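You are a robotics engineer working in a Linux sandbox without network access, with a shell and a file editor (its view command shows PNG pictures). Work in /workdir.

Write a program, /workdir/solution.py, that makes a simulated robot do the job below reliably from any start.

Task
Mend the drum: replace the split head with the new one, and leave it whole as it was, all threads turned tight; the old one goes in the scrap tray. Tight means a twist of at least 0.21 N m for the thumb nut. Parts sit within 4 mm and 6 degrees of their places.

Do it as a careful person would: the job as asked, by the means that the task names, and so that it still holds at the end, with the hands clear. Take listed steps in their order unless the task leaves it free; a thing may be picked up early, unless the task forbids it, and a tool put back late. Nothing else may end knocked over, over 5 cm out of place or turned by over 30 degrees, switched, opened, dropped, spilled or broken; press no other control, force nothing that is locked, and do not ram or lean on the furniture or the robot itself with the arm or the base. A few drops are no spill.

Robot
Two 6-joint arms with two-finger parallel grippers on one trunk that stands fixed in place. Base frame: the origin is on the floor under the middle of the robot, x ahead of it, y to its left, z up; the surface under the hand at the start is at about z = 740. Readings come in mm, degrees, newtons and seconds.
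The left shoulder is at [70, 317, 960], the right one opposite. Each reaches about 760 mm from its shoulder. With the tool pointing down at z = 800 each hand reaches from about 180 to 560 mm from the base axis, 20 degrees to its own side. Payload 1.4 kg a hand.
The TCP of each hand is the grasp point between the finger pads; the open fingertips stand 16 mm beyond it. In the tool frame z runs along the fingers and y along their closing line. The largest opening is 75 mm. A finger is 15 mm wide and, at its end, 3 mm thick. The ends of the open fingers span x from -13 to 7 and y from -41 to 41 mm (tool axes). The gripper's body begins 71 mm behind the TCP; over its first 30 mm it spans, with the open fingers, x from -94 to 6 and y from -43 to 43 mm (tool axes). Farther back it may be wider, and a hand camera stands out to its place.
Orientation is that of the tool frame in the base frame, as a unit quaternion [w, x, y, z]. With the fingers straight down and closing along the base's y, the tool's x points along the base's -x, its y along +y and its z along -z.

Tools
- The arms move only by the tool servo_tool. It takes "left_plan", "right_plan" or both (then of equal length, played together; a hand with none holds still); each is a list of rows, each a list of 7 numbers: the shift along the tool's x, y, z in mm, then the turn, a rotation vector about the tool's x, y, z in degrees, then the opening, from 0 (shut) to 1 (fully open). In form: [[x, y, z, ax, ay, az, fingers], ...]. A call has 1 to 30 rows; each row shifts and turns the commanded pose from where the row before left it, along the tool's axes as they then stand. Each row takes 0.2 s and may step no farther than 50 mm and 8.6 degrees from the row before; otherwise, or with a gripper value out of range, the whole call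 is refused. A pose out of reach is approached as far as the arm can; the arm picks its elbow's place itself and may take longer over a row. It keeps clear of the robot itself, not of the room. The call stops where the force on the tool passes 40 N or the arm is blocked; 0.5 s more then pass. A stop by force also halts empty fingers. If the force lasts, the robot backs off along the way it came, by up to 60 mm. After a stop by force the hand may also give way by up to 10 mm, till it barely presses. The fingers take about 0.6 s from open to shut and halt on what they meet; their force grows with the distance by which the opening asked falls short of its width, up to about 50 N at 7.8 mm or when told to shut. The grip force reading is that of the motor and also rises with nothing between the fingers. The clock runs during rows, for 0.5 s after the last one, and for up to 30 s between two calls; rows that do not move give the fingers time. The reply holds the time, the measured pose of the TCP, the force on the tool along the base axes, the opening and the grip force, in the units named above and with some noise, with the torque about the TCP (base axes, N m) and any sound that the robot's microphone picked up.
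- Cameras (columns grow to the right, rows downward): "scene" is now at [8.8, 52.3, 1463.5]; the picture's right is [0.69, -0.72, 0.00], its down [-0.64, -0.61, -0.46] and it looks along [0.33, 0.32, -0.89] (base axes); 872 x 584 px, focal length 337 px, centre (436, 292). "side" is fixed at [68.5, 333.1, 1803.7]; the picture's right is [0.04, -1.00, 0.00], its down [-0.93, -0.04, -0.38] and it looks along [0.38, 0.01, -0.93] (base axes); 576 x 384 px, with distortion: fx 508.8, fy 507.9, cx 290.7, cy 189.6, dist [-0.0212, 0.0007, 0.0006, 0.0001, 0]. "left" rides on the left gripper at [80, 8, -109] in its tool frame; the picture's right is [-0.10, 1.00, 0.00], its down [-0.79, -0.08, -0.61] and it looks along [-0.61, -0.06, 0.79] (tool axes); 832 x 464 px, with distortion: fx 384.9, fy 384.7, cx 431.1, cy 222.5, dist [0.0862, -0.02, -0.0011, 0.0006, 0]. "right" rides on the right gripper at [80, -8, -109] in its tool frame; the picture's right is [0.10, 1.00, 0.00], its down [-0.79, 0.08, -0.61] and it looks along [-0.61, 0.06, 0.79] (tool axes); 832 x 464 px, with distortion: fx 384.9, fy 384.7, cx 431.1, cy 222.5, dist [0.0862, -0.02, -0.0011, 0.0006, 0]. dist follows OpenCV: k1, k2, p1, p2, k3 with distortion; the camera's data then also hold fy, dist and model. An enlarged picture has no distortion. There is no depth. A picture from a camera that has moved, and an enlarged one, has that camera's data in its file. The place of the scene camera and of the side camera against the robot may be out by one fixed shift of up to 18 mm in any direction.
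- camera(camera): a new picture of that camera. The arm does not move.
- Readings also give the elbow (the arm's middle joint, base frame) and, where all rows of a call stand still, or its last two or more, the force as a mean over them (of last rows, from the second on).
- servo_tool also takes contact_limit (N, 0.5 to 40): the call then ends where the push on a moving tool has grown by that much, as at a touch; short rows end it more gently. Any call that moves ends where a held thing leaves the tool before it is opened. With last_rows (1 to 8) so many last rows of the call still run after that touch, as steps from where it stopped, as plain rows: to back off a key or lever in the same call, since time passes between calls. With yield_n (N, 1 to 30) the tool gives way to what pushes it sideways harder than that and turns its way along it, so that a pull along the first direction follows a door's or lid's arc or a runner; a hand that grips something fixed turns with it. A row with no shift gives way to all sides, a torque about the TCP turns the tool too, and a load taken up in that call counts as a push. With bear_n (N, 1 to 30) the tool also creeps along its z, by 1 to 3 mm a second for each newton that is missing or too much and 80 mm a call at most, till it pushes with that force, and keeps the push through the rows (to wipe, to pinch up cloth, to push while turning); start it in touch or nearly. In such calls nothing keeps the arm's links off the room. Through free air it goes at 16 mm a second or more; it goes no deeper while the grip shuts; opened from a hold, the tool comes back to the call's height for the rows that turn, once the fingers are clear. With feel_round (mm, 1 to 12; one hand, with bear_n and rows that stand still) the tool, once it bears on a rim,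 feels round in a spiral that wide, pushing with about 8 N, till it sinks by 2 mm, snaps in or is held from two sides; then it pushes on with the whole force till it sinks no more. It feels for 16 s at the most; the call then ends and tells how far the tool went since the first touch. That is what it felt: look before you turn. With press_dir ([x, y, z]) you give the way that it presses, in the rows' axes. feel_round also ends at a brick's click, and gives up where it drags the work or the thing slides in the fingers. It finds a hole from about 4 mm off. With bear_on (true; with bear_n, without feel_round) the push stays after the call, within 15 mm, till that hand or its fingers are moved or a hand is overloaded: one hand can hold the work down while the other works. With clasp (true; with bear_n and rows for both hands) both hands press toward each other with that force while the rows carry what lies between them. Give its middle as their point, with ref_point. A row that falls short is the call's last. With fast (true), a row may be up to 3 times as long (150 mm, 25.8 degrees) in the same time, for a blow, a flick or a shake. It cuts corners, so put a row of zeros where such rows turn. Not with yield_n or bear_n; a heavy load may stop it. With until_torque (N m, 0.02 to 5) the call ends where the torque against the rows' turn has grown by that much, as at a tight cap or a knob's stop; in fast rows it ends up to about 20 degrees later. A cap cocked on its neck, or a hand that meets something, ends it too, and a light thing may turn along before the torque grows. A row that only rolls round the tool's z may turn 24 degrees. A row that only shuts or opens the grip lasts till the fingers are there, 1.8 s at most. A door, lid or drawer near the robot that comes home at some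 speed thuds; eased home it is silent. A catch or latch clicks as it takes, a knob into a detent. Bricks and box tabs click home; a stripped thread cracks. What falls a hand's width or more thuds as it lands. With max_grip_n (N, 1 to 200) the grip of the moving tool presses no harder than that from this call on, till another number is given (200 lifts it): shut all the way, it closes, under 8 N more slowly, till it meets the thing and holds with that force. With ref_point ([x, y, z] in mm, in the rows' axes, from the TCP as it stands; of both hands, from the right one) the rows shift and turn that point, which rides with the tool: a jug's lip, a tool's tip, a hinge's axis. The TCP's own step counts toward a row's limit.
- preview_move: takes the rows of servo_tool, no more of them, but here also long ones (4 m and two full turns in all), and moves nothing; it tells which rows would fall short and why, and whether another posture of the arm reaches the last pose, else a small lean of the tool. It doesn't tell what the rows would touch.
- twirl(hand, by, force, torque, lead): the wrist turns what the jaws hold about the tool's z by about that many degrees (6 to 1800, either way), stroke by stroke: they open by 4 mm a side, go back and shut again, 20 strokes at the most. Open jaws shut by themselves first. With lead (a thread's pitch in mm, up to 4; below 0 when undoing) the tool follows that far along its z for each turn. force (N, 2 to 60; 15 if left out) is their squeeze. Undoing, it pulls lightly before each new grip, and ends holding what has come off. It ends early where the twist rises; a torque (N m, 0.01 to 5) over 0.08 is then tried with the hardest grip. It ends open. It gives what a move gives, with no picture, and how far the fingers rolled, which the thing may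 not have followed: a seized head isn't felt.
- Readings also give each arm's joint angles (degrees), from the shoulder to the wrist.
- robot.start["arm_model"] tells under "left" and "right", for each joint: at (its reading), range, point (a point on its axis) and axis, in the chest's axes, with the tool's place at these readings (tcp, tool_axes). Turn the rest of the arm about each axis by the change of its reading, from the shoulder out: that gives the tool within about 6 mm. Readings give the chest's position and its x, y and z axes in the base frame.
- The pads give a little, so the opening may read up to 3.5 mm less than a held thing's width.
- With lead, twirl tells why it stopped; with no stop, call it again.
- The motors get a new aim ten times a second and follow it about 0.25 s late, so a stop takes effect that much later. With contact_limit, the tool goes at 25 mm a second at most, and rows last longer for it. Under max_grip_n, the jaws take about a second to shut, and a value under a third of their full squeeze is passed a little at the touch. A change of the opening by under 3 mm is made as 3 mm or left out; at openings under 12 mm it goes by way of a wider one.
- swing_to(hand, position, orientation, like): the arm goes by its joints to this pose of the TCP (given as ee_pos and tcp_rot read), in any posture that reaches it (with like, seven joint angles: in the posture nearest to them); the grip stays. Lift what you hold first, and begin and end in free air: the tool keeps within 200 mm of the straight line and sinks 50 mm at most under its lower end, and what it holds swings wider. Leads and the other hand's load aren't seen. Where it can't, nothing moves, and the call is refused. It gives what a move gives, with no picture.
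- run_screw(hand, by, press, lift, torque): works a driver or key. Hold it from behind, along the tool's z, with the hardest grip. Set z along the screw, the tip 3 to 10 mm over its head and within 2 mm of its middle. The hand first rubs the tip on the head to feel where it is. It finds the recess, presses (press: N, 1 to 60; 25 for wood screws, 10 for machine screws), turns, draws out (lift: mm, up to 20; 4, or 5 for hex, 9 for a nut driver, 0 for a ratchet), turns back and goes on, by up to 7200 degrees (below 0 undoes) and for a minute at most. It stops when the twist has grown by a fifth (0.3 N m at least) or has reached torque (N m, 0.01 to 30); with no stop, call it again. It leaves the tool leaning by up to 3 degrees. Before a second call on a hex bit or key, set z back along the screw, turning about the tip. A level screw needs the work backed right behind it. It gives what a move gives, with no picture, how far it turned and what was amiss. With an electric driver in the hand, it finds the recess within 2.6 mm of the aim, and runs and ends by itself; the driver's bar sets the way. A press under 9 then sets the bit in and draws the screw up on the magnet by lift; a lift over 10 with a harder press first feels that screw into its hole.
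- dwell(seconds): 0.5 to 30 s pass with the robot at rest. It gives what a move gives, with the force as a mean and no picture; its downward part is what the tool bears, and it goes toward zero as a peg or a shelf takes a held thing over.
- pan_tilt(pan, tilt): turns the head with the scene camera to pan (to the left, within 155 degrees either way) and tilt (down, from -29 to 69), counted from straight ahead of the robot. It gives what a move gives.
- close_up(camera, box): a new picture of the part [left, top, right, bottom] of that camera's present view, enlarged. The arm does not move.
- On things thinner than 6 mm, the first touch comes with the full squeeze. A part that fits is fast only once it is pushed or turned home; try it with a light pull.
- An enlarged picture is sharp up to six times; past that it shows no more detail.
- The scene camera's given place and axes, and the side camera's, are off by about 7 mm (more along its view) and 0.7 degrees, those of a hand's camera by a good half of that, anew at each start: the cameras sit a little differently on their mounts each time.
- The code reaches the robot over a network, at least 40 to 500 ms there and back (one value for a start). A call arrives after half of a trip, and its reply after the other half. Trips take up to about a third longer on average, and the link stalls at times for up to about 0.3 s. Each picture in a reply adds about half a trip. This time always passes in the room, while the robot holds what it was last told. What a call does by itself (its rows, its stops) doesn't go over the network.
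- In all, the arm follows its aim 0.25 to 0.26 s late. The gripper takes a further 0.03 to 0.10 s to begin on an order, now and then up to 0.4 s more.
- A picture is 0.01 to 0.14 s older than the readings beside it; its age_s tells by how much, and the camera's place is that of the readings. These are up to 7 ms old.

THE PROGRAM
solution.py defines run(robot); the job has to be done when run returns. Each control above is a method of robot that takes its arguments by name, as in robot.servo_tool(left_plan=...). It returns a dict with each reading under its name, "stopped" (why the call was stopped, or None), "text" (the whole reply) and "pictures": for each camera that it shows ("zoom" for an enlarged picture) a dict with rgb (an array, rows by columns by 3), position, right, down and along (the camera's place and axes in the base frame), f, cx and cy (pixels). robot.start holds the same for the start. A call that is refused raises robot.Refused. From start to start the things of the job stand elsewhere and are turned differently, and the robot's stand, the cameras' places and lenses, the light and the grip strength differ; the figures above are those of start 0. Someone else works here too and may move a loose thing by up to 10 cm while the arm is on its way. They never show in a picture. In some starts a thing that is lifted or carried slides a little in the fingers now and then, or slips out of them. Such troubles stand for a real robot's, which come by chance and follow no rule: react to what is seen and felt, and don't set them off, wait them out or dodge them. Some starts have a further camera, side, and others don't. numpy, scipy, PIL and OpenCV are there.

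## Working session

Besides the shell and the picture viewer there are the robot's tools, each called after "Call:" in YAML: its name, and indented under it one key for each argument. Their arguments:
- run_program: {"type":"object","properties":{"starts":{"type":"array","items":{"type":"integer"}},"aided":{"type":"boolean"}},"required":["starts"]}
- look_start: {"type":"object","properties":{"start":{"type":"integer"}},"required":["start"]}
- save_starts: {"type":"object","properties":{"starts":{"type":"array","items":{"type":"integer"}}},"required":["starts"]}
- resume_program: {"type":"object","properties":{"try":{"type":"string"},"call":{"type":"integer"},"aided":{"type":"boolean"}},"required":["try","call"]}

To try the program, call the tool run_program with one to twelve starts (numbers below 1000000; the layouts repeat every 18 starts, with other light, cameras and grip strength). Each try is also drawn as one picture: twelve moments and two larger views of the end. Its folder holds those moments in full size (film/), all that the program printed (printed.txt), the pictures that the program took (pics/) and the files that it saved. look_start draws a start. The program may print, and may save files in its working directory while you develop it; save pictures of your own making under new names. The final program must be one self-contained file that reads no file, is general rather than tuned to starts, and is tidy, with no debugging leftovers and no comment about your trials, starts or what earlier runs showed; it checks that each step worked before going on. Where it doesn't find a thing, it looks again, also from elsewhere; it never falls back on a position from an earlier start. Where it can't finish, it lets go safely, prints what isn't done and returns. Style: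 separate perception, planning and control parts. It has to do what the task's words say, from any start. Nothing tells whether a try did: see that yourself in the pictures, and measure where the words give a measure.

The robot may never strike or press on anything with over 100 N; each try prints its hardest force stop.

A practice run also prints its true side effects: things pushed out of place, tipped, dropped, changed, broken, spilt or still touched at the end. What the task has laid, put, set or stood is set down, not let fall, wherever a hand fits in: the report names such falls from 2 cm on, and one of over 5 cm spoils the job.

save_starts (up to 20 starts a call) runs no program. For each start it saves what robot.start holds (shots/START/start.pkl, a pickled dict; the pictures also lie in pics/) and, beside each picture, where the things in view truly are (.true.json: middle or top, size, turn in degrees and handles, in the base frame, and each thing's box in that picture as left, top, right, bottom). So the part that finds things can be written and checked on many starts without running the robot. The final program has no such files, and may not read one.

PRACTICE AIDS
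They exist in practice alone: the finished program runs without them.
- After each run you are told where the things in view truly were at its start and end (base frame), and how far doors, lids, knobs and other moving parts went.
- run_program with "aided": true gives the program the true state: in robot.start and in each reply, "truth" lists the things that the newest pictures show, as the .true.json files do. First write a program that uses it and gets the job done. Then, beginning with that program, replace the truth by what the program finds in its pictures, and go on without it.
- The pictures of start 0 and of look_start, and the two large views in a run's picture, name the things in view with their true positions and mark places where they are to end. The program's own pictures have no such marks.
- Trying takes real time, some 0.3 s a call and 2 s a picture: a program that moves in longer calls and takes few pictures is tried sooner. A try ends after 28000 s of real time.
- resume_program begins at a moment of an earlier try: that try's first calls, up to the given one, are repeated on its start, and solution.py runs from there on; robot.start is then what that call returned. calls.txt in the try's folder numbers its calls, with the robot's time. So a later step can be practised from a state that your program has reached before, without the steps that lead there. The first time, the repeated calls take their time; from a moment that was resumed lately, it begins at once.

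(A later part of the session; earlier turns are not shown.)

```bash
cd /workdir && cat src/50_arm.py src/60_eyes.py src/70_nuts.py
```

```text
# ======================================================================================
# Control: one arm
# ======================================================================================

class Unfinished(Exception):
    """The job cannot go on; the text says why."""


class Arm:
    """Moves a hand to true poses: it undoes the estimated errors and leads each joint by its friction."""

    FRICTION = np.array([0.25, 0.6, 0.7, 0.4, 0.35, 0.35])
    FULL_WIDTH = 75.0

    def __init__(self, robot, side, world):
        self.robot, self.side, self.estimator = robot, side, world.estimator
        self.kin = Kinematics(robot.start, side)
        self.estimator.add_arm(side, self.kin)
        self.reach = Reach(world, side, self.kin)
        self.q = None
        self._read(robot.start)
        self.command, self.aim, self.way = self.q.copy(), self.q.copy(), np.zeros(6)
        self.friction, self.sag = self.FRICTION.copy(), np.zeros(6)
        self.opening = self.width
        self.given_mounts = [inv(self.kin.forward(self.q)) @ Picture(robot.start["pictures"][side]).pose]
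        self.mount = self.given_mounts[0]

    def _read(self, reply):
        name = self.side + "_"
        R = Rotation.from_quat(reply[name + "tcp_rot"], scalar_first=True).as_matrix()
        q = self.kin.inverse(pose(R, reply[name + "ee_pos"]))
        if self.q is not None:
            self.estimator.arm_moved(self.side, q - self.q)
        self.q, self.reply = q, reply
        self.force = np.array(reply.get(name + "mean force", reply[name + "force"]))
        self.torque = np.array(reply[name + "torque"])
        self.width = reply[name + "grip_width"]

    @property
    def tool(self):
        return self.estimator.tool(self.side, self.q)

    @property
    def camera(self):
        return self.tool @ self.mount

    def joints(self, T):
        return self.estimator.joints(self.side, T)

    def reaches(self, T, margin=2.0):
        return self.kin.margin(self.joints(T)) > margin

    def picture(self, box=None, masked=True):
        """A picture from the hand's camera, and the joint values at that moment."""
        if box is None:
            pic = Picture(self.robot.camera(camera=self.side)["pictures"][self.side])
        else:
            pic = Picture(self.robot.close_up(camera=self.side, box=[int(v) for v in box])["pictures"]["zoom"])
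        first = self.given_mounts[0]
        self.given_mounts.append(inv(self.kin.forward(self.q)) @ pic.pose)
        given = first @ twist(np.median([untwist(inv(first) @ T) for T in self.given_mounts], axis=0))
        self.q = self.kin.inverse(pic.pose @ inv(given))
        if masked:
            for hull in Fingers(self.width).hulls():
                pic.block(apply(inv(self.mount), hull))
        return pic

    def _send(self, commands, openings, **options):
        """Play commanded joint values as rows; returns why the robot stopped early, or None."""
        most = 3.0 if options.get("fast") else 1.0
        rows, ends, at = [], [], self.kin.forward(self.command)
        for q, opening in zip(commands, openings):
            goal = self.kin.forward(q)
            step = untwist(inv(at) @ goal)
            count = int(max(np.linalg.norm(step[:3]) / 49, np.linalg.norm(step[3:]) / 8.55) / most) + 1
            for k in range(count, 0, -1):
                step = np.round(untwist(inv(at) @ goal) / k, 8)
                at = at @ twist(step)
                rows.append([*step.tolist(), float(np.clip(opening / self.FULL_WIDTH, 0, 1))])
                ends.append((at, opening))
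        for i in range(0, len(rows), 30):
            self._read(self.robot.servo_tool(**{self.side + "_plan": rows[i:i + 30]}, **options))
            at, self.opening = ends[min(i + 30, len(rows)) - 1]
            self.command = self.kin.inverse(at)
            if self.reply["stopped"] or "out of reach" in self.reply["text"]:
                self.command, self.aim, self.way = self.q.copy(), self.q.copy(), np.zeros(6)
                return self.reply["stopped"] or "out of reach"
        return None

    def play(self, path, openings=None, free=False, **options):
        """Follow read joint values, each joint led by its friction in the way that it is going.
        A move through free air also tells how large that friction is."""
        commands, trailing, run = [], self.q.copy() if free else self.aim.copy(), np.zeros(6)
        for q in path:
            way = np.where(np.abs(q - trailing) > 0.03, np.sign(q - trailing), self.way)
            run = np.where(way == self.way, run, 0) + 0.7 * np.abs(q - trailing)
            trailing += 0.7 * (q - trailing)
            self.way, self.aim = way, q
            commands.append(q + self.sag + way * self.friction)
        stopped = self._send(commands, [self.opening] * len(path) if openings is None else openings, **options)
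        if free and not stopped:
            short = np.clip(self.aim - self.q, -0.6, 0.6) * (run > 0.8)
            self.sag = self.sag + 0.15 * short
            self.friction = np.clip(self.friction + 0.15 * short * self.way, 0.3 * self.FRICTION, 3 * self.FRICTION)
        return stopped

    def line(self, T, step=25.0, angle=6.0):
        """Read joint values along the straight way to a true pose."""
        start = self.estimator.tool(self.side, self.aim)
        move = untwist(inv(start) @ T)
        count = int(max(np.linalg.norm(move[:3]) / step, np.linalg.norm(move[3:]) / angle)) + 1
        return list(self.joints(np.array([between(start, T, (k + 1) / count) for k in range(count)])))

    def glide(self, T, step=25.0, angle=6.0, rest=1, **options):
        """Go straight to a true pose."""
        path = self.line(T, step, angle)
        return self.play(path + path[-1:] * rest, **options)

    def travel(self, goal, opening=None, step=35.0, angle=7.5, rest=2):
        """Go by the joints, on a clear way, to read joint values; each leg starts and ends gently."""
        opening = self.opening if opening is None else opening
        path, stops = [self.aim], self.reach.route(self.aim, goal, max(self.width, opening))
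        if stops is None:
            raise Unfinished(f"the {self.side} arm finds no clear way")
        for stop in stops:
            poses = self.kin.forward(np.linspace(path[-1], stop, 9))
            moves = np.array([untwist(inv(a) @ b) for a, b in zip(poses[:-1], poses[1:])])
            count = int(8 * max(np.linalg.norm(moves[:, :3], axis=1).max() / step,
                                np.linalg.norm(moves[:, 3:], axis=1).max() / angle)) + 2
            speed = np.minimum(np.minimum(np.arange(count), np.arange(count)[::-1]) + 1, 2.0)
            path += list(path[-1] + np.outer(np.cumsum(speed) / speed.sum(), stop - path[-1]))
        path = path[1:] + [goal] * rest
        return self.play(path, [opening] * len(path), free=True)

    def relax(self):
        """Stop pressing on anything: aim at where the hand is."""
        self.aim, self.way = self.q.copy(), np.zeros(6)
        self._send([self.q + self.sag], [self.opening])

    def lower(self, T, most=12.0, way=-UP):
        """Go to a true pose and on past it until the hand is held back; returns how far past it the hand got,
        or None if it met nothing."""
        for beyond in np.arange(6.0, most + 7, 4.0):
            self.glide(shift(*(beyond * way)) @ T, step=3)
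            past = (self.tool[:3, 3] - T[:3, 3]) @ way
            note('   lower', beyond, 'miss', self.tool[:3, 3] - T[:3, 3], 'F', self.force)  #DBG
            if beyond - past > 5:
                return past
        return None

    def grip(self, opening, **options):
        """Set the fingers' opening in mm with the arm at rest; returns the width that they reach."""
        self._send([self.command], [opening], **options)
        return self.width


# ======================================================================================
# Looking: the head's and the hands' cameras keep the world up to date
# ======================================================================================

class Crew:
    """Both arms and the cameras. One arm works at a time while the other is parked at its side."""

    def __init__(self, robot):
        self.robot, self.world = robot, World()
        self.arms = {side: Arm(robot, side, self.world) for side in ("left", "right")}
        self.calibrated = set()
        self.pan = robot.start["head pan, tilt"][0]

    @property
    def reaches(self):
        return [arm.reach for arm in self.arms.values()]

    def park(self, arm):
        goal = PARKED * [1 if arm.side == "left" else -1, 1, 1, 1, 1, 1]
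        if np.abs(arm.aim - goal).max() > 3:
            if "drum" not in self.world.estimator.slots:
                arm.travel(np.r_[arm.aim[0], goal[1:]], rest=0)
            arm.travel(goal, rest=0)
        points = np.array([arm.kin.base, *arm.kin.frames(arm.q)[0], arm.tool[:3, 3]])
        balls = np.vstack([np.linspace(a, b, 4) for a, b in zip(points[1:3], points[2:4])] + [points[[0, 4, 5]]])
        for other in self.arms.values():
            if other is not arm:
                other.reach.other_arm = np.column_stack([balls, np.full(len(balls), 65)])

    def take_arm(self, side):
        """Make one arm the working one."""
        self.park(self.arms["right" if side == "left" else "left"])
        arm = self.arms[side]
        if side not in self.calibrated:
            self.calibrate(arm)
        return arm

    def overview(self, pan, tilt, camera="scene"):
        """A picture of the table from above; pan counts from the way in which the head first looked."""
        self.robot.pan_tilt(pan=self.pan + pan, tilt=tilt)
        pic = head_picture(self.robot.camera(camera=camera)["pictures"][camera])
        box = glare_box(pic)
        return head_picture(self.robot.close_up(camera=camera, box=box)["pictures"]["zoom"]) if box else pic

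    def overviews(self):
        """Pictures of the table from one place after another, with the arms out of the way."""
        for arm in self.arms.values():
            self.park(arm)
        yield self.overview(0, 60)
        if "side" in self.robot.start["pictures"]:
            yield self.overview(0, 60, "side")
        for pan, tilt in ((25, 52), (-25, 52), (55, 45), (-55, 45)):
            yield self.overview(pan, tilt)

    def survey(self):
        """Find the drum, the new head, the tray, the leaflet and the table's top."""
        world = self.world
        for pic in self.overviews():
            drum = find_drum(pic, pic.pose)
            if drum is None:
                continue
            colours = Colours(pic, pic.pose, drum)
            head, tray = find_new_head(pic, pic.pose, colours, drum), find_tray(pic, pic.pose, colours)
            if head is not None and tray is not None:
                break
        else:
            raise Unfinished("the drum, the new head and the tray were not all found")
        round_things = [(drum, 118, 105), (head, 100, 47)]
        table, leaflet = map_table(pic, pic.pose, colours, round_things)
        bounds = table_outline(table)
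        for pan in (35, -35):
            pic = self.overview(pan, 58)
            table |= bounds & map_table(pic, pic.pose, Colours(pic, pic.pose, drum), round_things)[0]
        world.table, world.leaflet = distance_from(~table), distance_from(leaflet)
        world.surveyed = drum[:3, 3]
        for name, T in (("drum", drum), ("new head", head), ("tray", tray)):
            world.estimator.put(name, T, (12, 12, 1.5))
        world.standing["new head"] = (HEAD_RADIUS, NEW_HEAD_LEVEL + HEAD_HEIGHT)

    def look(self, arm, name, shape, level=0.0, doubts=((0, 0),), least=0.3, box=None, others=()):
        """Measure a thing with a hand's camera, allowing for ever larger moves (mm, degrees) until it is found."""
        estimator = self.world.estimator
        pic = arm.picture(box)
        for mm, degrees in doubts:
            before = estimator.P.copy()
            estimator.doubt(name, mm, degrees)
            guess, cov = estimator.expect(arm.side, arm.q, arm.mount, name, level)
            fit = locate(pic, shape, guess, cov, others)
            seen(self, arm, name, pic, shape, guess, cov, fit, others, mm)  #DBG
            if fit.support > least and fit.surprise < 40:
                estimator.observe(arm.side, arm.q, arm.mount, name, level, fit)
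                return fit
            estimator.P = before
        return None

    def look_at_drum(self, arm, load=None):
        """Measure the drum; load is the shape and the pose in the tool's frame of what the hand holds."""
        others = [(load[0], inv(arm.mount) @ load[1])] if load else []
        return self.look(arm, "drum", self.world.drum(), doubts=((2, 1), (6, 5), (40, 15)), others=others)

    def held(self, arm, shape, guess, sigma, pivot, box=None, others=()):
        """The fit of a held thing, as a pose in the tool's frame. sigma tells how far it may have slid and turned,
        along the tool's axes and about a pivot in the tool's frame."""
        pic = arm.picture(box)
        centred = Group([(shape, shift(*-pivot) @ guess)])
        fit = locate(pic, centred, inv(arm.mount) @ shift(*pivot), np.diag(np.square(sigma)), others)
        cv2.imwrite(f'o{Logged.count:04d}.jpg', draw(pic, centred, fit.T, others), [1, 70])  #DBG
        fit.T = arm.mount @ fit.T @ shift(*-pivot) @ guess
        note(' held #', Logged.count, 'sup %.2f n %d' % (fit.support, fit.count), 'moved', untwist(shift(*-pivot) @ fit.T @ inv(guess) @ shift(*pivot)), 'origin', fit.T[:3, 3] - guess[:3, 3], 'tilt %.1f' % tilt_of(arm.tool @ fit.T))  #DBG
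        return fit

    def calibrate(self, arm):
        """Learn where the camera sits against the fingers, and the arm's errors from views round the drum."""
        world, views = self.world, 0
        for turned, lean, distance in ((0, 10, 320), (50, 20, 260), (90, 0, 260), (0, 40, 250), (-50, 20, 260), (-90, 0, 260)):
            q = plan_view(arm.reach, arm.mount, world.place("drum", 80)[:3, 3], turned, distance, lean)
            if q is None:
                continue
            arm.travel(q, Arm.FULL_WIDTH)
            if views == 0:
                fit = locate(arm.picture(masked=False), Fingers(arm.width), inv(arm.given_mounts[0]),
                             np.diag(np.square([4, 4, 4, 0.3, 0.3, 0.3])))
                note('fingers', fit.support, untwist(inv(arm.given_mounts[0]) @ inv(fit.T)))  #DBG
                arm.mount = inv(fit.T)
            views += self.look(arm, "drum", world.drum(), doubts=((0, 0), (10, 3), (50, 15))) is not None
        if views < 3:
            raise Unfinished(f"the {arm.side} hand's camera does not find the drum")
        if not self.calibrated:
            world.home = world.place("drum")
            world.map_shift = (world.place("drum")[:3, 3] - world.surveyed) * [1, 1, 0]
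            for name in ("new head", "tray"):
                world.estimator.put(name, shift(*world.map_shift) @ world.place(name), (8, 8, 1.5))
        self.calibrated.add(arm.side)
        note('errors', world.estimator.x[world.estimator.slots[arm.side]][:18], 'drum', world.place("drum")[:2, 3])  #DBG


# ======================================================================================
# The job: thumb nuts
# ======================================================================================

class NutWork:
    """Turns the thumb nut of one rod in strokes about its own axis."""

    FIRM = 24.0         # opening asked of fingers that hold the knob
    THREAD = 6.5        # mm, and so turns, from the seat to where the nut comes free
    HELD_BOX = (330, 90, 530, 290)

    def __init__(self, crew, i):
        self.crew, self.world, self.i = crew, crew.world, i
        self.strokes = plan_strokes(self.world, crew.reaches, i)
        if self.strokes is None:
            raise Unfinished("a thumb nut is out of reach")
        self.arm = crew.take_arm(self.strokes.side)
        self.strokes = plan_strokes(self.world, [self.arm.reach], i) or self.strokes
        self.azimuth = self.strokes.middle
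        self.bias = {}
        note('NUT', i, self.strokes.__dict__)  #DBG

    def grip_pose(self, azimuth, rise=0.0):
        return nut_grip(self.world.rod(self.i, self.world.nuts[self.i] + rise), azimuth, self.strokes.lean)

    def look(self):
        return self.crew.look_at_drum(self.arm)

    def approach(self, azimuth):
        self.azimuth = azimuth
        self.arm.travel(self.arm.joints(self.grip_pose(azimuth, 20)), NUT_CLEAR + 10)
        self.look()
        self.arm.glide(self.grip_pose(azimuth), step=8, free=True)

    def arc(self, azimuth, step, offset, drift=np.zeros(3)):
        """Read joint values that carry the hand round the nut, and by a drift, starting and ending gently."""
        count = int(abs(azimuth - self.azimuth) / step) + 2
        speed = np.minimum(np.minimum(np.arange(count), np.arange(count)[::-1]) + 1, 2.0)
        shares = np.cumsum(speed) / speed.sum()
        return list(self.arm.joints(np.array([shift(*(s * drift)) @ self.grip_pose(self.azimuth + s * (azimuth - self.azimuth))
                                              @ offset for s in shares])))

    def swing_back(self, azimuth):
        """Take the open fingers round the knob to where the next stroke begins."""
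        bias = self.bias.get(azimuth, np.zeros(3))
        path = self.arc(azimuth, 24, shift(*bias))
        self.arm.play(path + path[-1:], [NUT_CLEAR] * (len(path) + 1), fast=True)
        self.azimuth = azimuth
        miss = (inv(self.grip_pose(azimuth)) @ self.arm.tool)[:3, 3]
        self.bias[azimuth] = np.clip(bias - 0.5 * miss, -4, 4)
        note('   back miss', miss, 'bias', bias)  #DBG

    def stroke(self, azimuth, step=24.0, press=0.0, release=True, **options):
        """Close on the knob and turn it to an azimuth; returns the degrees that the fingers turned."""
        arm, start = self.arm, self.arm.tool
        miss = np.clip((inv(self.grip_pose(self.azimuth)) @ start)[:3, 3], -3, 3) * [1, 0, 1]
        astray = (self.world.home @ rod_pose(self.i))[:3, 3] - self.world.rod(self.i)
        homing = astray * min(0.4, 3 / (np.linalg.norm(astray) + 1)) * min(abs(azimuth - self.azimuth) / 90, 1)
        path = self.arc(azimuth, step, shift(*miss), homing + ((azimuth - self.azimuth) / 360 - press) * UP)
        if arm.opening > self.FIRM:
            arm.grip(self.FIRM)
        arm.play(path + path[-1:], fast=step > 8.5, **options)
        asked = azimuth - self.azimuth
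        turned = asked + wrap(heading(arm.tool[:, 1]) - heading(start[:, 1]) - asked)
        self.azimuth += turned
        self.world.nuts[self.i] = max(self.world.nuts[self.i] + turned / 360, NUT_SEAT)
        note('   stroke %.1f' % turned, 'astray', astray[:2], 'end miss', (inv(self.grip_pose(self.azimuth) @ shift(*miss)) @ arm.tool)[:3, 3], 'w', arm.width, 'M', arm.torque, 'F', arm.force)  #DBG
        if release:
            arm.grip(NUT_CLEAR)
        return turned

    def spin(self, degrees):
        """Turn a free-running nut by at least so many degrees; the fingers end open."""
        ends = (self.strokes.lo, self.strokes.hi)[::1 if degrees > 0 else -1]
        left = abs(degrees)
        while left > 0:
            if self.arm.opening > self.FIRM or abs(self.azimuth - ends[1]) < 20:
                self.swing_back(ends[0])
            left -= abs(self.stroke(ends[1], press=1.0 * (degrees < 0)))
            self.look()

    def in_hand(self):
        return inv(self.arm.tool) @ shift(*self.world.rod(self.i, self.world.nuts[self.i]))

    def measure_held(self, guess):
        fit = self.crew.held(self.arm, NUT, guess, (3, 0.5, 2, 0.7, 4, 0.1), PINCH, self.HELD_BOX)
        note('   true', truth_of(self.crew.robot, 'thumb nut', self.arm.tool[:3, 3]), 'est', apply(self.arm.tool @ fit.T, [0, 0, 18.6]))  #DBG
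        return fit.T if fit.support > 0.2 else guess

    def carry_pose(self, foot, azimuth, nut):
        """The tool pose that has the held nut's foot at a point."""
        R = tool_turn(azimuth, self.strokes.lean)
        return shift(*(foot - apply(R, nut[:3, 3]))) @ R

    def take_off(self):
        arm, world, i = self.arm, self.world, self.i
        self.approach(self.strokes.lo)
        self.stroke(self.strokes.lo + 40, step=4, release=False)
        self.look()  #DBG
        self.spin(360 * (self.THREAD + 0.3))
        world.nuts[i] = NUT_SEAT + self.THREAD
        self.swing_back(self.strokes.middle - 15)
        self.stroke(self.strokes.middle + 15, step=8, release=False)
        nut = self.in_hand()
        del world.nuts[i]
        arm.glide(shift(z=8) @ arm.tool, step=3)
        self.crew.look(arm, "drum", world.drum(), doubts=((1.5, 0.7),), others=[(NUT, inv(arm.mount) @ nut)])
        arm.glide(shift(z=20) @ arm.tool, step=8, free=True)
        return self.measure_held(nut)

    def stand(self, nut, name, keep_out):
        arm, world = self.arm, self.world
        arm.reach.load = rim_balls(nut, 8, (0,))

        def grips(place):
            return [self.carry_pose(place, heading(place - arm.kin.base) + a, nut) for a in (0, -25, 25, -50, 50, -80, 80)]
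        place, T = next(spots(arm.reach, free_places(world, KNOB_RADIUS + 10, NUT_HEIGHT, world.rod(self.i), keep_out), grips, 60))
        note('  spot', place)  #DBG
        arm.travel(arm.joints(shift(z=20) @ T))
        nut = self.measure_held(nut)
        T = self.carry_pose(place, heading(T[:, 1]) - 90, nut)
        arm.lower(T)
        arm.relax()
        world.estimator.put(name, shift(*apply(arm.tool, nut[:3, 3])), (2, 2, 0.01))
        arm.grip(33)
        arm.grip(55)
        arm.reach.load = np.zeros((0, 4))
        arm.glide(shift(z=30) @ arm.tool, step=10)
        world.standing[name] = (KNOB_RADIUS, NUT_HEIGHT)
        return self.crew.look(arm, name, NUT, box=(310, 30, 550, 270))

    def pick(self, name):
        arm, world = self.arm, self.world
        foot = world.place(name)[:3, 3]
        azimuths = heading(foot - arm.kin.base) + np.array([0, -25, 25, -50, 50, -80, 80])
        q = arm.joints(np.array([nut_grip(foot, a, self.strokes.lean) for a in azimuths]))
        azimuth = azimuths[np.argmax(arm.reach.room(q, 55, [name, "table"]) > 10)]
        arm.travel(arm.joints(nut_grip(foot + 30 * UP, azimuth, self.strokes.lean)), 55)
        self.crew.look(arm, name, NUT, doubts=((2, 0), (8, 0)), box=(310, 30, 550, 270))
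        T = nut_grip(world.place(name)[:3, 3], azimuth, self.strokes.lean)
        arm.glide(T, step=8, free=True)
        note('   pick miss', (inv(T) @ arm.tool)[:3, 3])  #DBG
        nut = inv(arm.tool) @ world.place(name)
        nut[1, 3] = 0
        arm.grip(33)
        arm.grip(self.FIRM)
        del world.standing[name]
        arm.reach.load = rim_balls(nut, 8, (0,))
        arm.glide(shift(z=30) @ arm.tool, step=10, free=True)
        return self.measure_held(nut)

    def put_on(self, nut):
        arm, world, i = self.arm, self.world, self.i
        self.azimuth = self.strokes.middle
        offset = np.zeros(3)
        arm.travel(arm.joints(self.carry_pose(world.rod(i, ROD_TOP + 14), self.azimuth, nut)))
        for attempt in range(12):
            nut = self.measure_held(nut)
            self.crew.look(arm, "drum", world.drum(), doubts=((1.5, 0.7), (6, 5), (40, 15)), others=[(NUT, inv(arm.mount) @ nut)])
            T = self.carry_pose(world.rod(i, ROD_TOP) + offset, self.azimuth, nut)
            arm.glide(shift(z=-12) @ T, step=3)
            miss = apply(arm.tool, nut[:3, 3]) - world.rod(i, ROD_TOP)
            note('INSERT', attempt, offset, 'miss', miss, 'F', arm.force)  #DBG
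            if miss[2] < -4.5:
                break
            offset = (offset - miss * [0.6, 0.6, 0]) if attempt % 2 == 0 else 1.5 * direction(60 * attempt)
            arm.glide(shift(z=12) @ T, step=5)
        arm.reach.load = np.zeros((0, 4))
        world.nuts[i] = NUT_SEAT + self.THREAD
        self.stroke(self.strokes.lo, step=8, press=2)
        self.look()
```

```bash
cd /workdir && cat src/75_hoop.py src/80_heads.py dev/devlib.py dev/lib3.py dev/e12.py
```

```text
# ======================================================================================
# The job: the hoop
# ======================================================================================

class HoopWork:
    """Carries the hoop by a pinch on its wall."""

    def __init__(self, crew, side, grip):
        self.crew, self.world, self.grip = crew, crew.world, grip
        self.arm = crew.take_arm(side)
        self.hoop = None            # its pose in the tool's frame

    def measure_held(self):
        fit = self.crew.held(self.arm, HOOP, self.hoop, (3, 0.5, 2, 2, 3, 1.5), PINCH)
        note('   true', truth_of(self.crew.robot, 'drum hoop'), 'est', apply(self.arm.tool @ fit.T, [0, 0, 12]), heading((self.arm.tool @ fit.T)[:, 0]))  #DBG
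        if fit.support > 0.25:
            self.hoop = fit.T
        return fit.support > 0.25

    def take(self, name, level, look):
        """Pinch the hoop where it lies, on the drum or on the table, and lift it."""
        arm, world = self.arm, self.world
        _, hoop = plan_hoop_grip(arm.reach, world.place(name, level), self.grip, ("table", name, *FITTED[:2]))
        quarter = inv(world.place(name, level)) @ hoop
        arm.travel(arm.joints(shift(z=35) @ hoop @ self.grip), HOOP_CLEAR)
        look()
        hoop = world.place(name, level) @ quarter
        arm.glide(hoop @ self.grip, step=6, free=True)
        miss = (inv(hoop @ self.grip) @ arm.tool)[:3, 3]
        note('   hoop miss', miss)  #DBG
        self.hoop = shift(y=miss[1]) @ inv(arm.tool) @ hoop
        arm.grip(0)
        arm.glide(shift(z=35) @ arm.tool, step=4, free=True)
        arm.reach.load = hoop_load(self.hoop)
        return self.measure_held()

    def let_go(self):
        self.arm.relax()
        self.arm.grip(HOOP_CLEAR)
        self.arm.reach.load = np.zeros((0, 4))
        self.arm.glide(shift(z=40) @ self.arm.tool, step=10)

    def take_off(self):
        self.take("drum", HOOP_SEAT, lambda: self.crew.look_at_drum(self.arm))
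        self.world.hoop_on = False
        self.crew.look_at_drum(self.arm, (HOOP, self.hoop))

    def park(self, spot):
        arm, world = self.arm, self.world
        size = world.standing.pop("hoop")
        arm.travel(arm.joints(shift(z=25) @ spot @ inv(self.hoop)))
        self.measure_held()
        arm.lower(spot @ inv(self.hoop))
        world.estimator.put("hoop", arm.tool @ self.hoop, (3, 3, 2))
        self.let_go()
        world.standing["hoop"] = size
        return self.look()

    def look(self):
        return self.crew.look(self.arm, "hoop", HOOP, doubts=((2, 1), (8, 5), (40, 15)))

    def put_on(self):
        """Thread the four ears over the rods."""
        arm, world = self.arm, self.world
        del world.standing["hoop"]
        _, seated = plan_hoop_grip(arm.reach, world.place("drum", HOOP_SEAT), self.grip, FITTED)
        quarter, lead = inv(world.place("drum", HOOP_SEAT)) @ seated, np.eye(4)

        def goal(height):
            return world.place("drum", height) @ quarter @ lead @ inv(self.hoop)

        def holes():
            """How far each hole is from its rod's foot."""
            self.measure_held()
            self.crew.look_at_drum(arm, (HOOP, self.hoop))
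            off = inv(world.place("drum") @ quarter) @ arm.tool @ self.hoop
            return off, np.array([(off @ rod_pose(i) - rod_pose(i))[:3, 3] for i in range(4)])

        arm.travel(arm.joints(goal(ROD_TOP + 20)))
        holes()
        for attempt in range(10):
            arm.glide(goal(ROD_TOP + 4), step=3, free=True)
            off, misses = holes()
            note('HOVER', attempt, misses.ravel())  #DBG
            if np.linalg.norm(misses[:, :2], axis=1).max() < 1.4 + 0.2 * attempt:
                arm.glide(goal(HOOP_SEAT - 3), step=2)
                misses = holes()[1]
                note('DOWN', attempt, misses.ravel(), arm.force)  #DBG
                if misses[:, 2].max() < ROD_TOP - 8:
                    self.let_go()
                    world.hoop_on = True
                    return self.crew.look_at_drum(arm)
            lead = lead @ upright(-0.6 * off[0, 3], -0.6 * off[1, 3], 0, -0.6 * heading(off[:, 0]))
            arm.glide(goal(ROD_TOP + 20), step=6)
        return None


# ======================================================================================
# The job: the heads
# ======================================================================================

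class HeadWork:
    """Carries a head by its edge, with the hand coming from the side."""

    def __init__(self, crew, source, target):
        self.crew, self.world = crew, crew.world
        _, self.taking, self.leaving = plan_head_move(self.world, crew.reaches, source, target)
        if self.taking is None:
            raise Unfinished(f"no arm can carry a head from the {source} to the {target}")
        self.arm = crew.take_arm(self.taking.side)
        _, *grips = plan_head_move(self.world, [self.arm.reach], source, target)
        self.taking, self.leaving = grips if grips[0] else (self.taking, self.leaving)
        note('HEAD', source, self.taking.side, self.taking.roll, self.taking.azimuth, self.taking.pitch, self.leaving.azimuth, self.leaving.pitch)  #DBG
        self.head = None            # its pose in the tool's frame

    def enter(self, name, level, depth, look):
        """Bring the open fingers round the head's edge; returns where that edge is."""
        arm, grip = self.arm, self.taking

        def edge():
            return grip.edge(self.world.place(name, level)[:3, 3])
        arm.travel(arm.joints(grip.pose(edge() + 25 * UP, -25, HEAD_CLEAR)), HEAD_CLEAR)
        look()
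        arm.glide(grip.pose(edge() - 4 * UP, -20, HEAD_CLEAR), step=6, free=True)
        look()
        T = grip.pose(edge() - 4 * UP, depth, HEAD_CLEAR)
        arm.glide(T, step=4)
        note('   enter miss', (inv(T) @ arm.tool)[:3, 3], arm.force)  #DBG
        return edge()

    def aligned(self, depth):
        """Pose in the tool's frame of a head that lies flat between the pads."""
        flat = SideGrip(self.arm.side, self.taking.roll, 0, 0)
        return inv(flat.pose(flat.edge(np.zeros(3)), depth, HEAD_HEIGHT))

    def measure_held(self):
        fit = self.crew.held(self.arm, HEAD, self.head, (3, 1.5, 3, 6, 0.1, 2), TIPS)
        note('   true', truth_of(self.crew.robot, self.what), 'est', apply(self.arm.tool @ fit.T, [0, 0, 8]), 'guess', apply(self.arm.tool @ self.head, [0, 0, 8]), 'w', self.arm.width)  #DBG
        self.arm.reach.load = rim_balls(self.head, HEAD_RADIUS, (0,))

    def take_old(self):
        arm, grip = self.arm, self.taking
        self.what = 'split head'  #DBG
        self.enter("drum", HEAD_SEAT, SHALLOW - 2, lambda: self.crew.look_at_drum(arm))
        arm.picture()  #DBG
        arm.grip(0)
        arm.picture(); note('   closed', arm.width, truth_of(self.crew.robot, self.what))  #DBG
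        arm.glide(shift(z=160 * np.sin(np.radians(grip.pitch)) + 30) @ arm.tool, step=5, free=True)
        self.world.head_on = False
        self.head = self.aligned(SHALLOW)
        self.measure_held()

    def leave_in_tray(self):
        """Stand the far edge on the tray's floor, then lower the near edge on the lower finger."""
        arm, world, grip = self.arm, self.world, self.leaving

        def touching():
            T = grip.pose(tray_edge(world, grip), SHALLOW, HEAD_HEIGHT)
            return shift(z=TABLE + TRAY_FLOOR - apply(T, arm.reach.load[:, :3])[:, 2].min()) @ T
        arm.travel(arm.joints(shift(z=35) @ touching()))
        self.measure_held()
        self.crew.look(arm, "tray", TRAY, doubts=((0, 0), (8, 3), (40, 15)), others=[(HEAD, inv(arm.mount) @ self.head)])
        arm.glide(shift(z=-5) @ touching(), step=5)
        arm.picture(); note('   touching', truth_of(self.crew.robot, self.what))  #DBG
        arm.reach.load = np.zeros((0, 4))
        arm.grip(24)
        arm.grip(HEAD_CLEAR)
        edge, rises = tray_edge(world, grip), np.arange(10.0, 30, 3)
        free = arm.reach.ease([grip.pose(edge + rise * UP, SHALLOW, HEAD_CLEAR) for rise in rises], HEAD_CLEAR) > 3
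        rise = rises[np.argmax(free)] if free.any() else rises[-1]
        arm.glide(grip.pose(edge + rise * UP, SHALLOW, HEAD_CLEAR), step=5)
        arm.picture(); note('   low', rise, truth_of(self.crew.robot, self.what))  #DBG
        arm.glide(grip.pose(edge + (rise + 4) * UP, -12, HEAD_CLEAR), step=4)
        arm.glide(grip.pose(edge + 70 * UP, -12, HEAD_CLEAR), step=10)
        arm.picture(); note('   left', truth_of(self.crew.robot, self.what))  #DBG

    def look_at_new(self):
        return self.crew.look(self.arm, "new head", HEAD, NEW_HEAD_LEVEL, doubts=((0, 0), (8, 0), (40, 0)))

    def take_new(self):
        arm, world, grip = self.arm, self.world, self.taking
        self.what = 'new head'  #DBG
        arm.travel(plan_view(arm.reach, arm.mount, world.place("new head", 40)[:3, 3], 0, 280, 40), Arm.FULL_WIDTH)
        self.look_at_new()
        edge = self.enter("new head", NEW_HEAD_LEVEL, DEEP, self.look_at_new)
        arm.glide(grip.pose(edge + 135 * np.sin(np.radians(grip.pitch)) * UP, DEEP, HEAD_HEIGHT), step=4)
        arm.picture(); note('   raised', truth_of(self.crew.robot, self.what))  #DBG
        arm.grip(0)
        arm.glide(shift(z=45) @ arm.tool, step=8, free=True)
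        world.standing["new head"] = (71, NEW_HEAD_LEVEL + HEAD_HEIGHT)
        self.head = self.aligned(DEEP)
        self.measure_held()

    def lay_on_shell(self):
        """Hook the far side of the collar over the shell, then let the near side down on the lower finger."""
        arm, world, grip = self.arm, self.world, self.leaving

        def hooking(beyond, above):
            """The tool pose that has the collar's far lip so far beyond and above the shell's far rim."""
            lying = grip.turn @ self.head
            lip = apply(lying, SHELL_RADIUS * unit((grip.ahead @ lying[:3, :3]) * [1, 1, 0]))
            return shift(*(world.place("drum", SHELL_TOP + above)[:3, 3] + (SHELL_RADIUS + beyond) * grip.ahead - lip)) @ grip.turn
        arm.travel(arm.joints(hooking(4, 35)))
        for above in (8, -10):
            self.measure_held()
            self.crew.look_at_drum(arm, (HEAD, self.head))
            arm.glide(hooking(4, above), step=4)
        arm.picture(); note('   beyond', truth_of(self.crew.robot, self.what), truth_of(self.crew.robot, 'small drum shell'))  #DBG
        arm.glide(hooking(-1, -11), step=2)
        arm.picture(); note('   hooked', truth_of(self.crew.robot, self.what), truth_of(self.crew.robot, 'small drum shell'))  #DBG
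        arm.reach.load = np.zeros((0, 4))
        arm.grip(24)
        arm.grip(HEAD_CLEAR)
        edge = grip.edge(world.place("drum", HEAD_SEAT)[:3, 3])
        over_rim = SHELL_TOP - HEAD_SEAT + 6
        for rise, depth, step in ((over_rim + DEEP * np.sin(np.radians(grip.pitch)), DEEP, 4), (over_rim, 4, 3), (-3, 4, 3),
                                  (-3, -20, 5), (30, -25, 10)):
            arm.glide(grip.pose(edge + rise * UP, depth, HEAD_CLEAR), step=step)
            arm.picture(); note('   step', rise, depth, truth_of(self.crew.robot, self.what), truth_of(self.crew.robot, 'small drum shell'))  #DBG
        world.head_on = True


# ---- development only
import pickle as _pickle, time as _time
np.set_printoptions(precision=2, suppress=True, linewidth=220)
LOG=[]; _notes=open('notes.txt','w')
def note(*a): print(*a,file=_notes,flush=True)
class Logged:
    def __init__(self, robot):
        self._r=robot; self.start=robot.start; self.Refused=robot.Refused; self.n=0; self.t0=_time.time(); self.truth=robot.start.get('truth')
        LOG.append(('start',{}, self._strip(robot.start)))
    def _strip(self,r):
        o={k:v for k,v in r.items() if k!='pictures'}
        o['pictures']={c:{a:b for a,b in p.items() if a!='rgb'} for c,p in r.get('pictures',{}).items()}
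        return o
    def __getattr__(self,name):
        f=getattr(self._r,name)
        def g(**kw):
            r=f(**kw); self.n+=1; Logged.count=self.n
            LOG.append((name,kw,self._strip(r)))
            self.truth=r.get('truth',self.truth)
            extra=[l for l in r['text'].split('\n') if not l.startswith(('left_','right_','t:','chest','head pan','left joints','right joints'))]
            if name not in ('camera','close_up') and (extra or r.get('stopped')): note('   #',self.n,name,r.get('stopped'),extra)
            return r
        return g
Logged.count=0
def dump(): _pickle.dump(LOG,open('log.pkl','wb'))
def draw(pic,shape,T,others=(),img=None,col=None):
    if img is None: img=np.ascontiguousarray(pic.rgb[...,::-1]).copy()
    rows,px,n,s=visible_edges(pic,shape,T,others)
    cols=[(0,0,255),(0,255,0),(255,0,0),(255,0,255),(255,255,0),(0,160,255)]
    for r,p in zip(rows,px):
        cv2.circle(img,tuple(np.rint(p*16).astype(int)),12,col or cols[int(r[9])%6],-1,cv2.LINE_AA,4)
    return img
def things(robot,name):
    t=robot.truth; t=t['things'] if isinstance(t,dict) else t
    return [x for x in t if x['name']==name and 'centre' in x]
def show(arm,tag='',T=None):
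    note(tag,'#',Logged.count,'t',arm.reply['t'],'p',arm.tool[:3,3].round(1),*(('miss',(arm.tool[:3,3]-T[:3,3]).round(1)) if T is not None else ()),'lead',(arm.command-arm.q).round(2),'F',arm.force.round(1),'M',arm.torque,'w',arm.width,arm.reply[arm.side+'_grip_force'])
def truth_of(robot,name,near=None):
    t=robot.truth
    if t is None: return None
    ts=things(robot,name)
    if not ts: return None
    x=min(ts,key=lambda n:flat_distance(n['centre'],near)) if near is not None else ts[0]
    return x['centre'],x['yaw'],x['tilt']
def seen(crew,arm,name,pic,shape,guess,cov,fit,others,mm):
    W=crew.world; P=W.place(name)
    tn={'drum':'small drum shell','hoop':'drum hoop','tray':'scrap tray','old head':'split head'}.get(name,'thumb nut' if name.startswith('nut') else name)
    note(' look',name,mm,'#',Logged.count,'sup %.2f n %d sur %.1f'%(fit.support,fit.count,fit.surprise),'d',untwist(inv(guess)@fit.T).round(1),'est',P[:2,3].round(1),'%.1f'%heading(P[:,0]),'true',truth_of(crew.robot,tn,P[:3,3]))
    cv2.imwrite(f'o{Logged.count:04d}.jpg',draw(pic,shape,fit.T,others),[1,70])
class _P(_pickle.Pickler):
    def persistent_id(self,o):
        if isinstance(o,Logged): return 'robot'
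        if isinstance(o,type) and globals().get(o.__name__) is o and o.__module__==Crew.__module__: return 'C:'+o.__name__
        if any(o is v for v in (NUT,HOOP,HEAD,TRAY)): return 'G:'+[k for k in ('NUT','HOOP','HEAD','TRAY') if globals()[k] is o][0]
    def reducer_override(self,o):
        if type(o).__module__==Crew.__module__ and not isinstance(o,type): return (object.__new__,(type(o),),o.__dict__)
        return NotImplemented
def checkpoint(name,*objs):
    import copyreg
    class P(_P):
        def reducer_override(self,o):
            if type(o).__module__==Crew.__module__ and not isinstance(o,type): return (copyreg._reconstructor,(type(o),object,None),{k:({a:b for a,b in v.items() if a!='pictures'} if k=='reply' else v) for k,v in o.__dict__.items()})
            return NotImplemented
    with open(f'ck_{name}.pkl','wb') as f: P(f).dump((Logged.count,objs))
    note('CHECKPOINT',name,Logged.count)
def restore(robot,path):
    class U(_pickle.Unpickler):
        def persistent_load(self,i): return robot if i=='robot' else globals()[i[2:]]
    n,objs=U(open(path,'rb')).load(); robot.n=Logged.count=n
    return objs
def run(robot):
    robot=Logged(robot)
    try: main(robot)
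    except BaseException:
        import traceback; note(traceback.format_exc()); raise
    finally: dump(); note('real',_time.time()-robot.t0)
def phase_nuts_off(crew):
    W=crew.world
    crew.survey()
    plans={i:plan_strokes(W,crew.reaches,i) for i in range(4)}
    crew.take_arm(plans[0].side)
    side,grip,spot=plan_hoop(W,crew.reaches); note('HOOP SPOT',side,spot[:3,3])
    W.stand('hoop',spot,EAR_REACH-8,HOOP_HEIGHT)
    keep=head_room(W,crew.reaches)
    for i in sorted(range(4),key=lambda i:plans[i].side!=plans[0].side):
        n=NutWork(crew,i); nut=n.take_off(); n.stand(nut,f'nut {i}',keep); note('STOOD',i,n.arm.reply['t'])
    return side,grip,spot
def view(crew,arm,name,z=70,**kw):
    arm.travel(plan_view(arm.reach,arm.mount,crew.world.place(name,z)[:3,3],**kw),75)
def main(robot):
    crew=Crew(robot); W=crew.world
    side,grip,spot=phase_nuts_off(crew); checkpoint('nuts',crew,side,grip,spot)
    h=HoopWork(crew,side,grip); h.take_off(); h.park(spot); checkpoint('hoop',crew,side,grip,spot)
    o=HeadWork(crew,'drum','tray'); o.take_old(); checkpoint('old held',crew,side,grip,spot,o); o.leave_in_tray()
    view(crew,o.arm,'drum'); crew.look_at_drum(o.arm); checkpoint('old',crew,side,grip,spot)
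    o=HeadWork(crew,'rest','drum'); o.take_new(); checkpoint('new held',crew,side,grip,spot,o); o.lay_on_shell()
    view(crew,o.arm,'drum'); crew.look_at_drum(o.arm); checkpoint('new',crew,side,grip,spot)
    h=HoopWork(crew,side,grip); h.take('hoop',0,h.look); h.put_on(); checkpoint('hoop on',crew)
```

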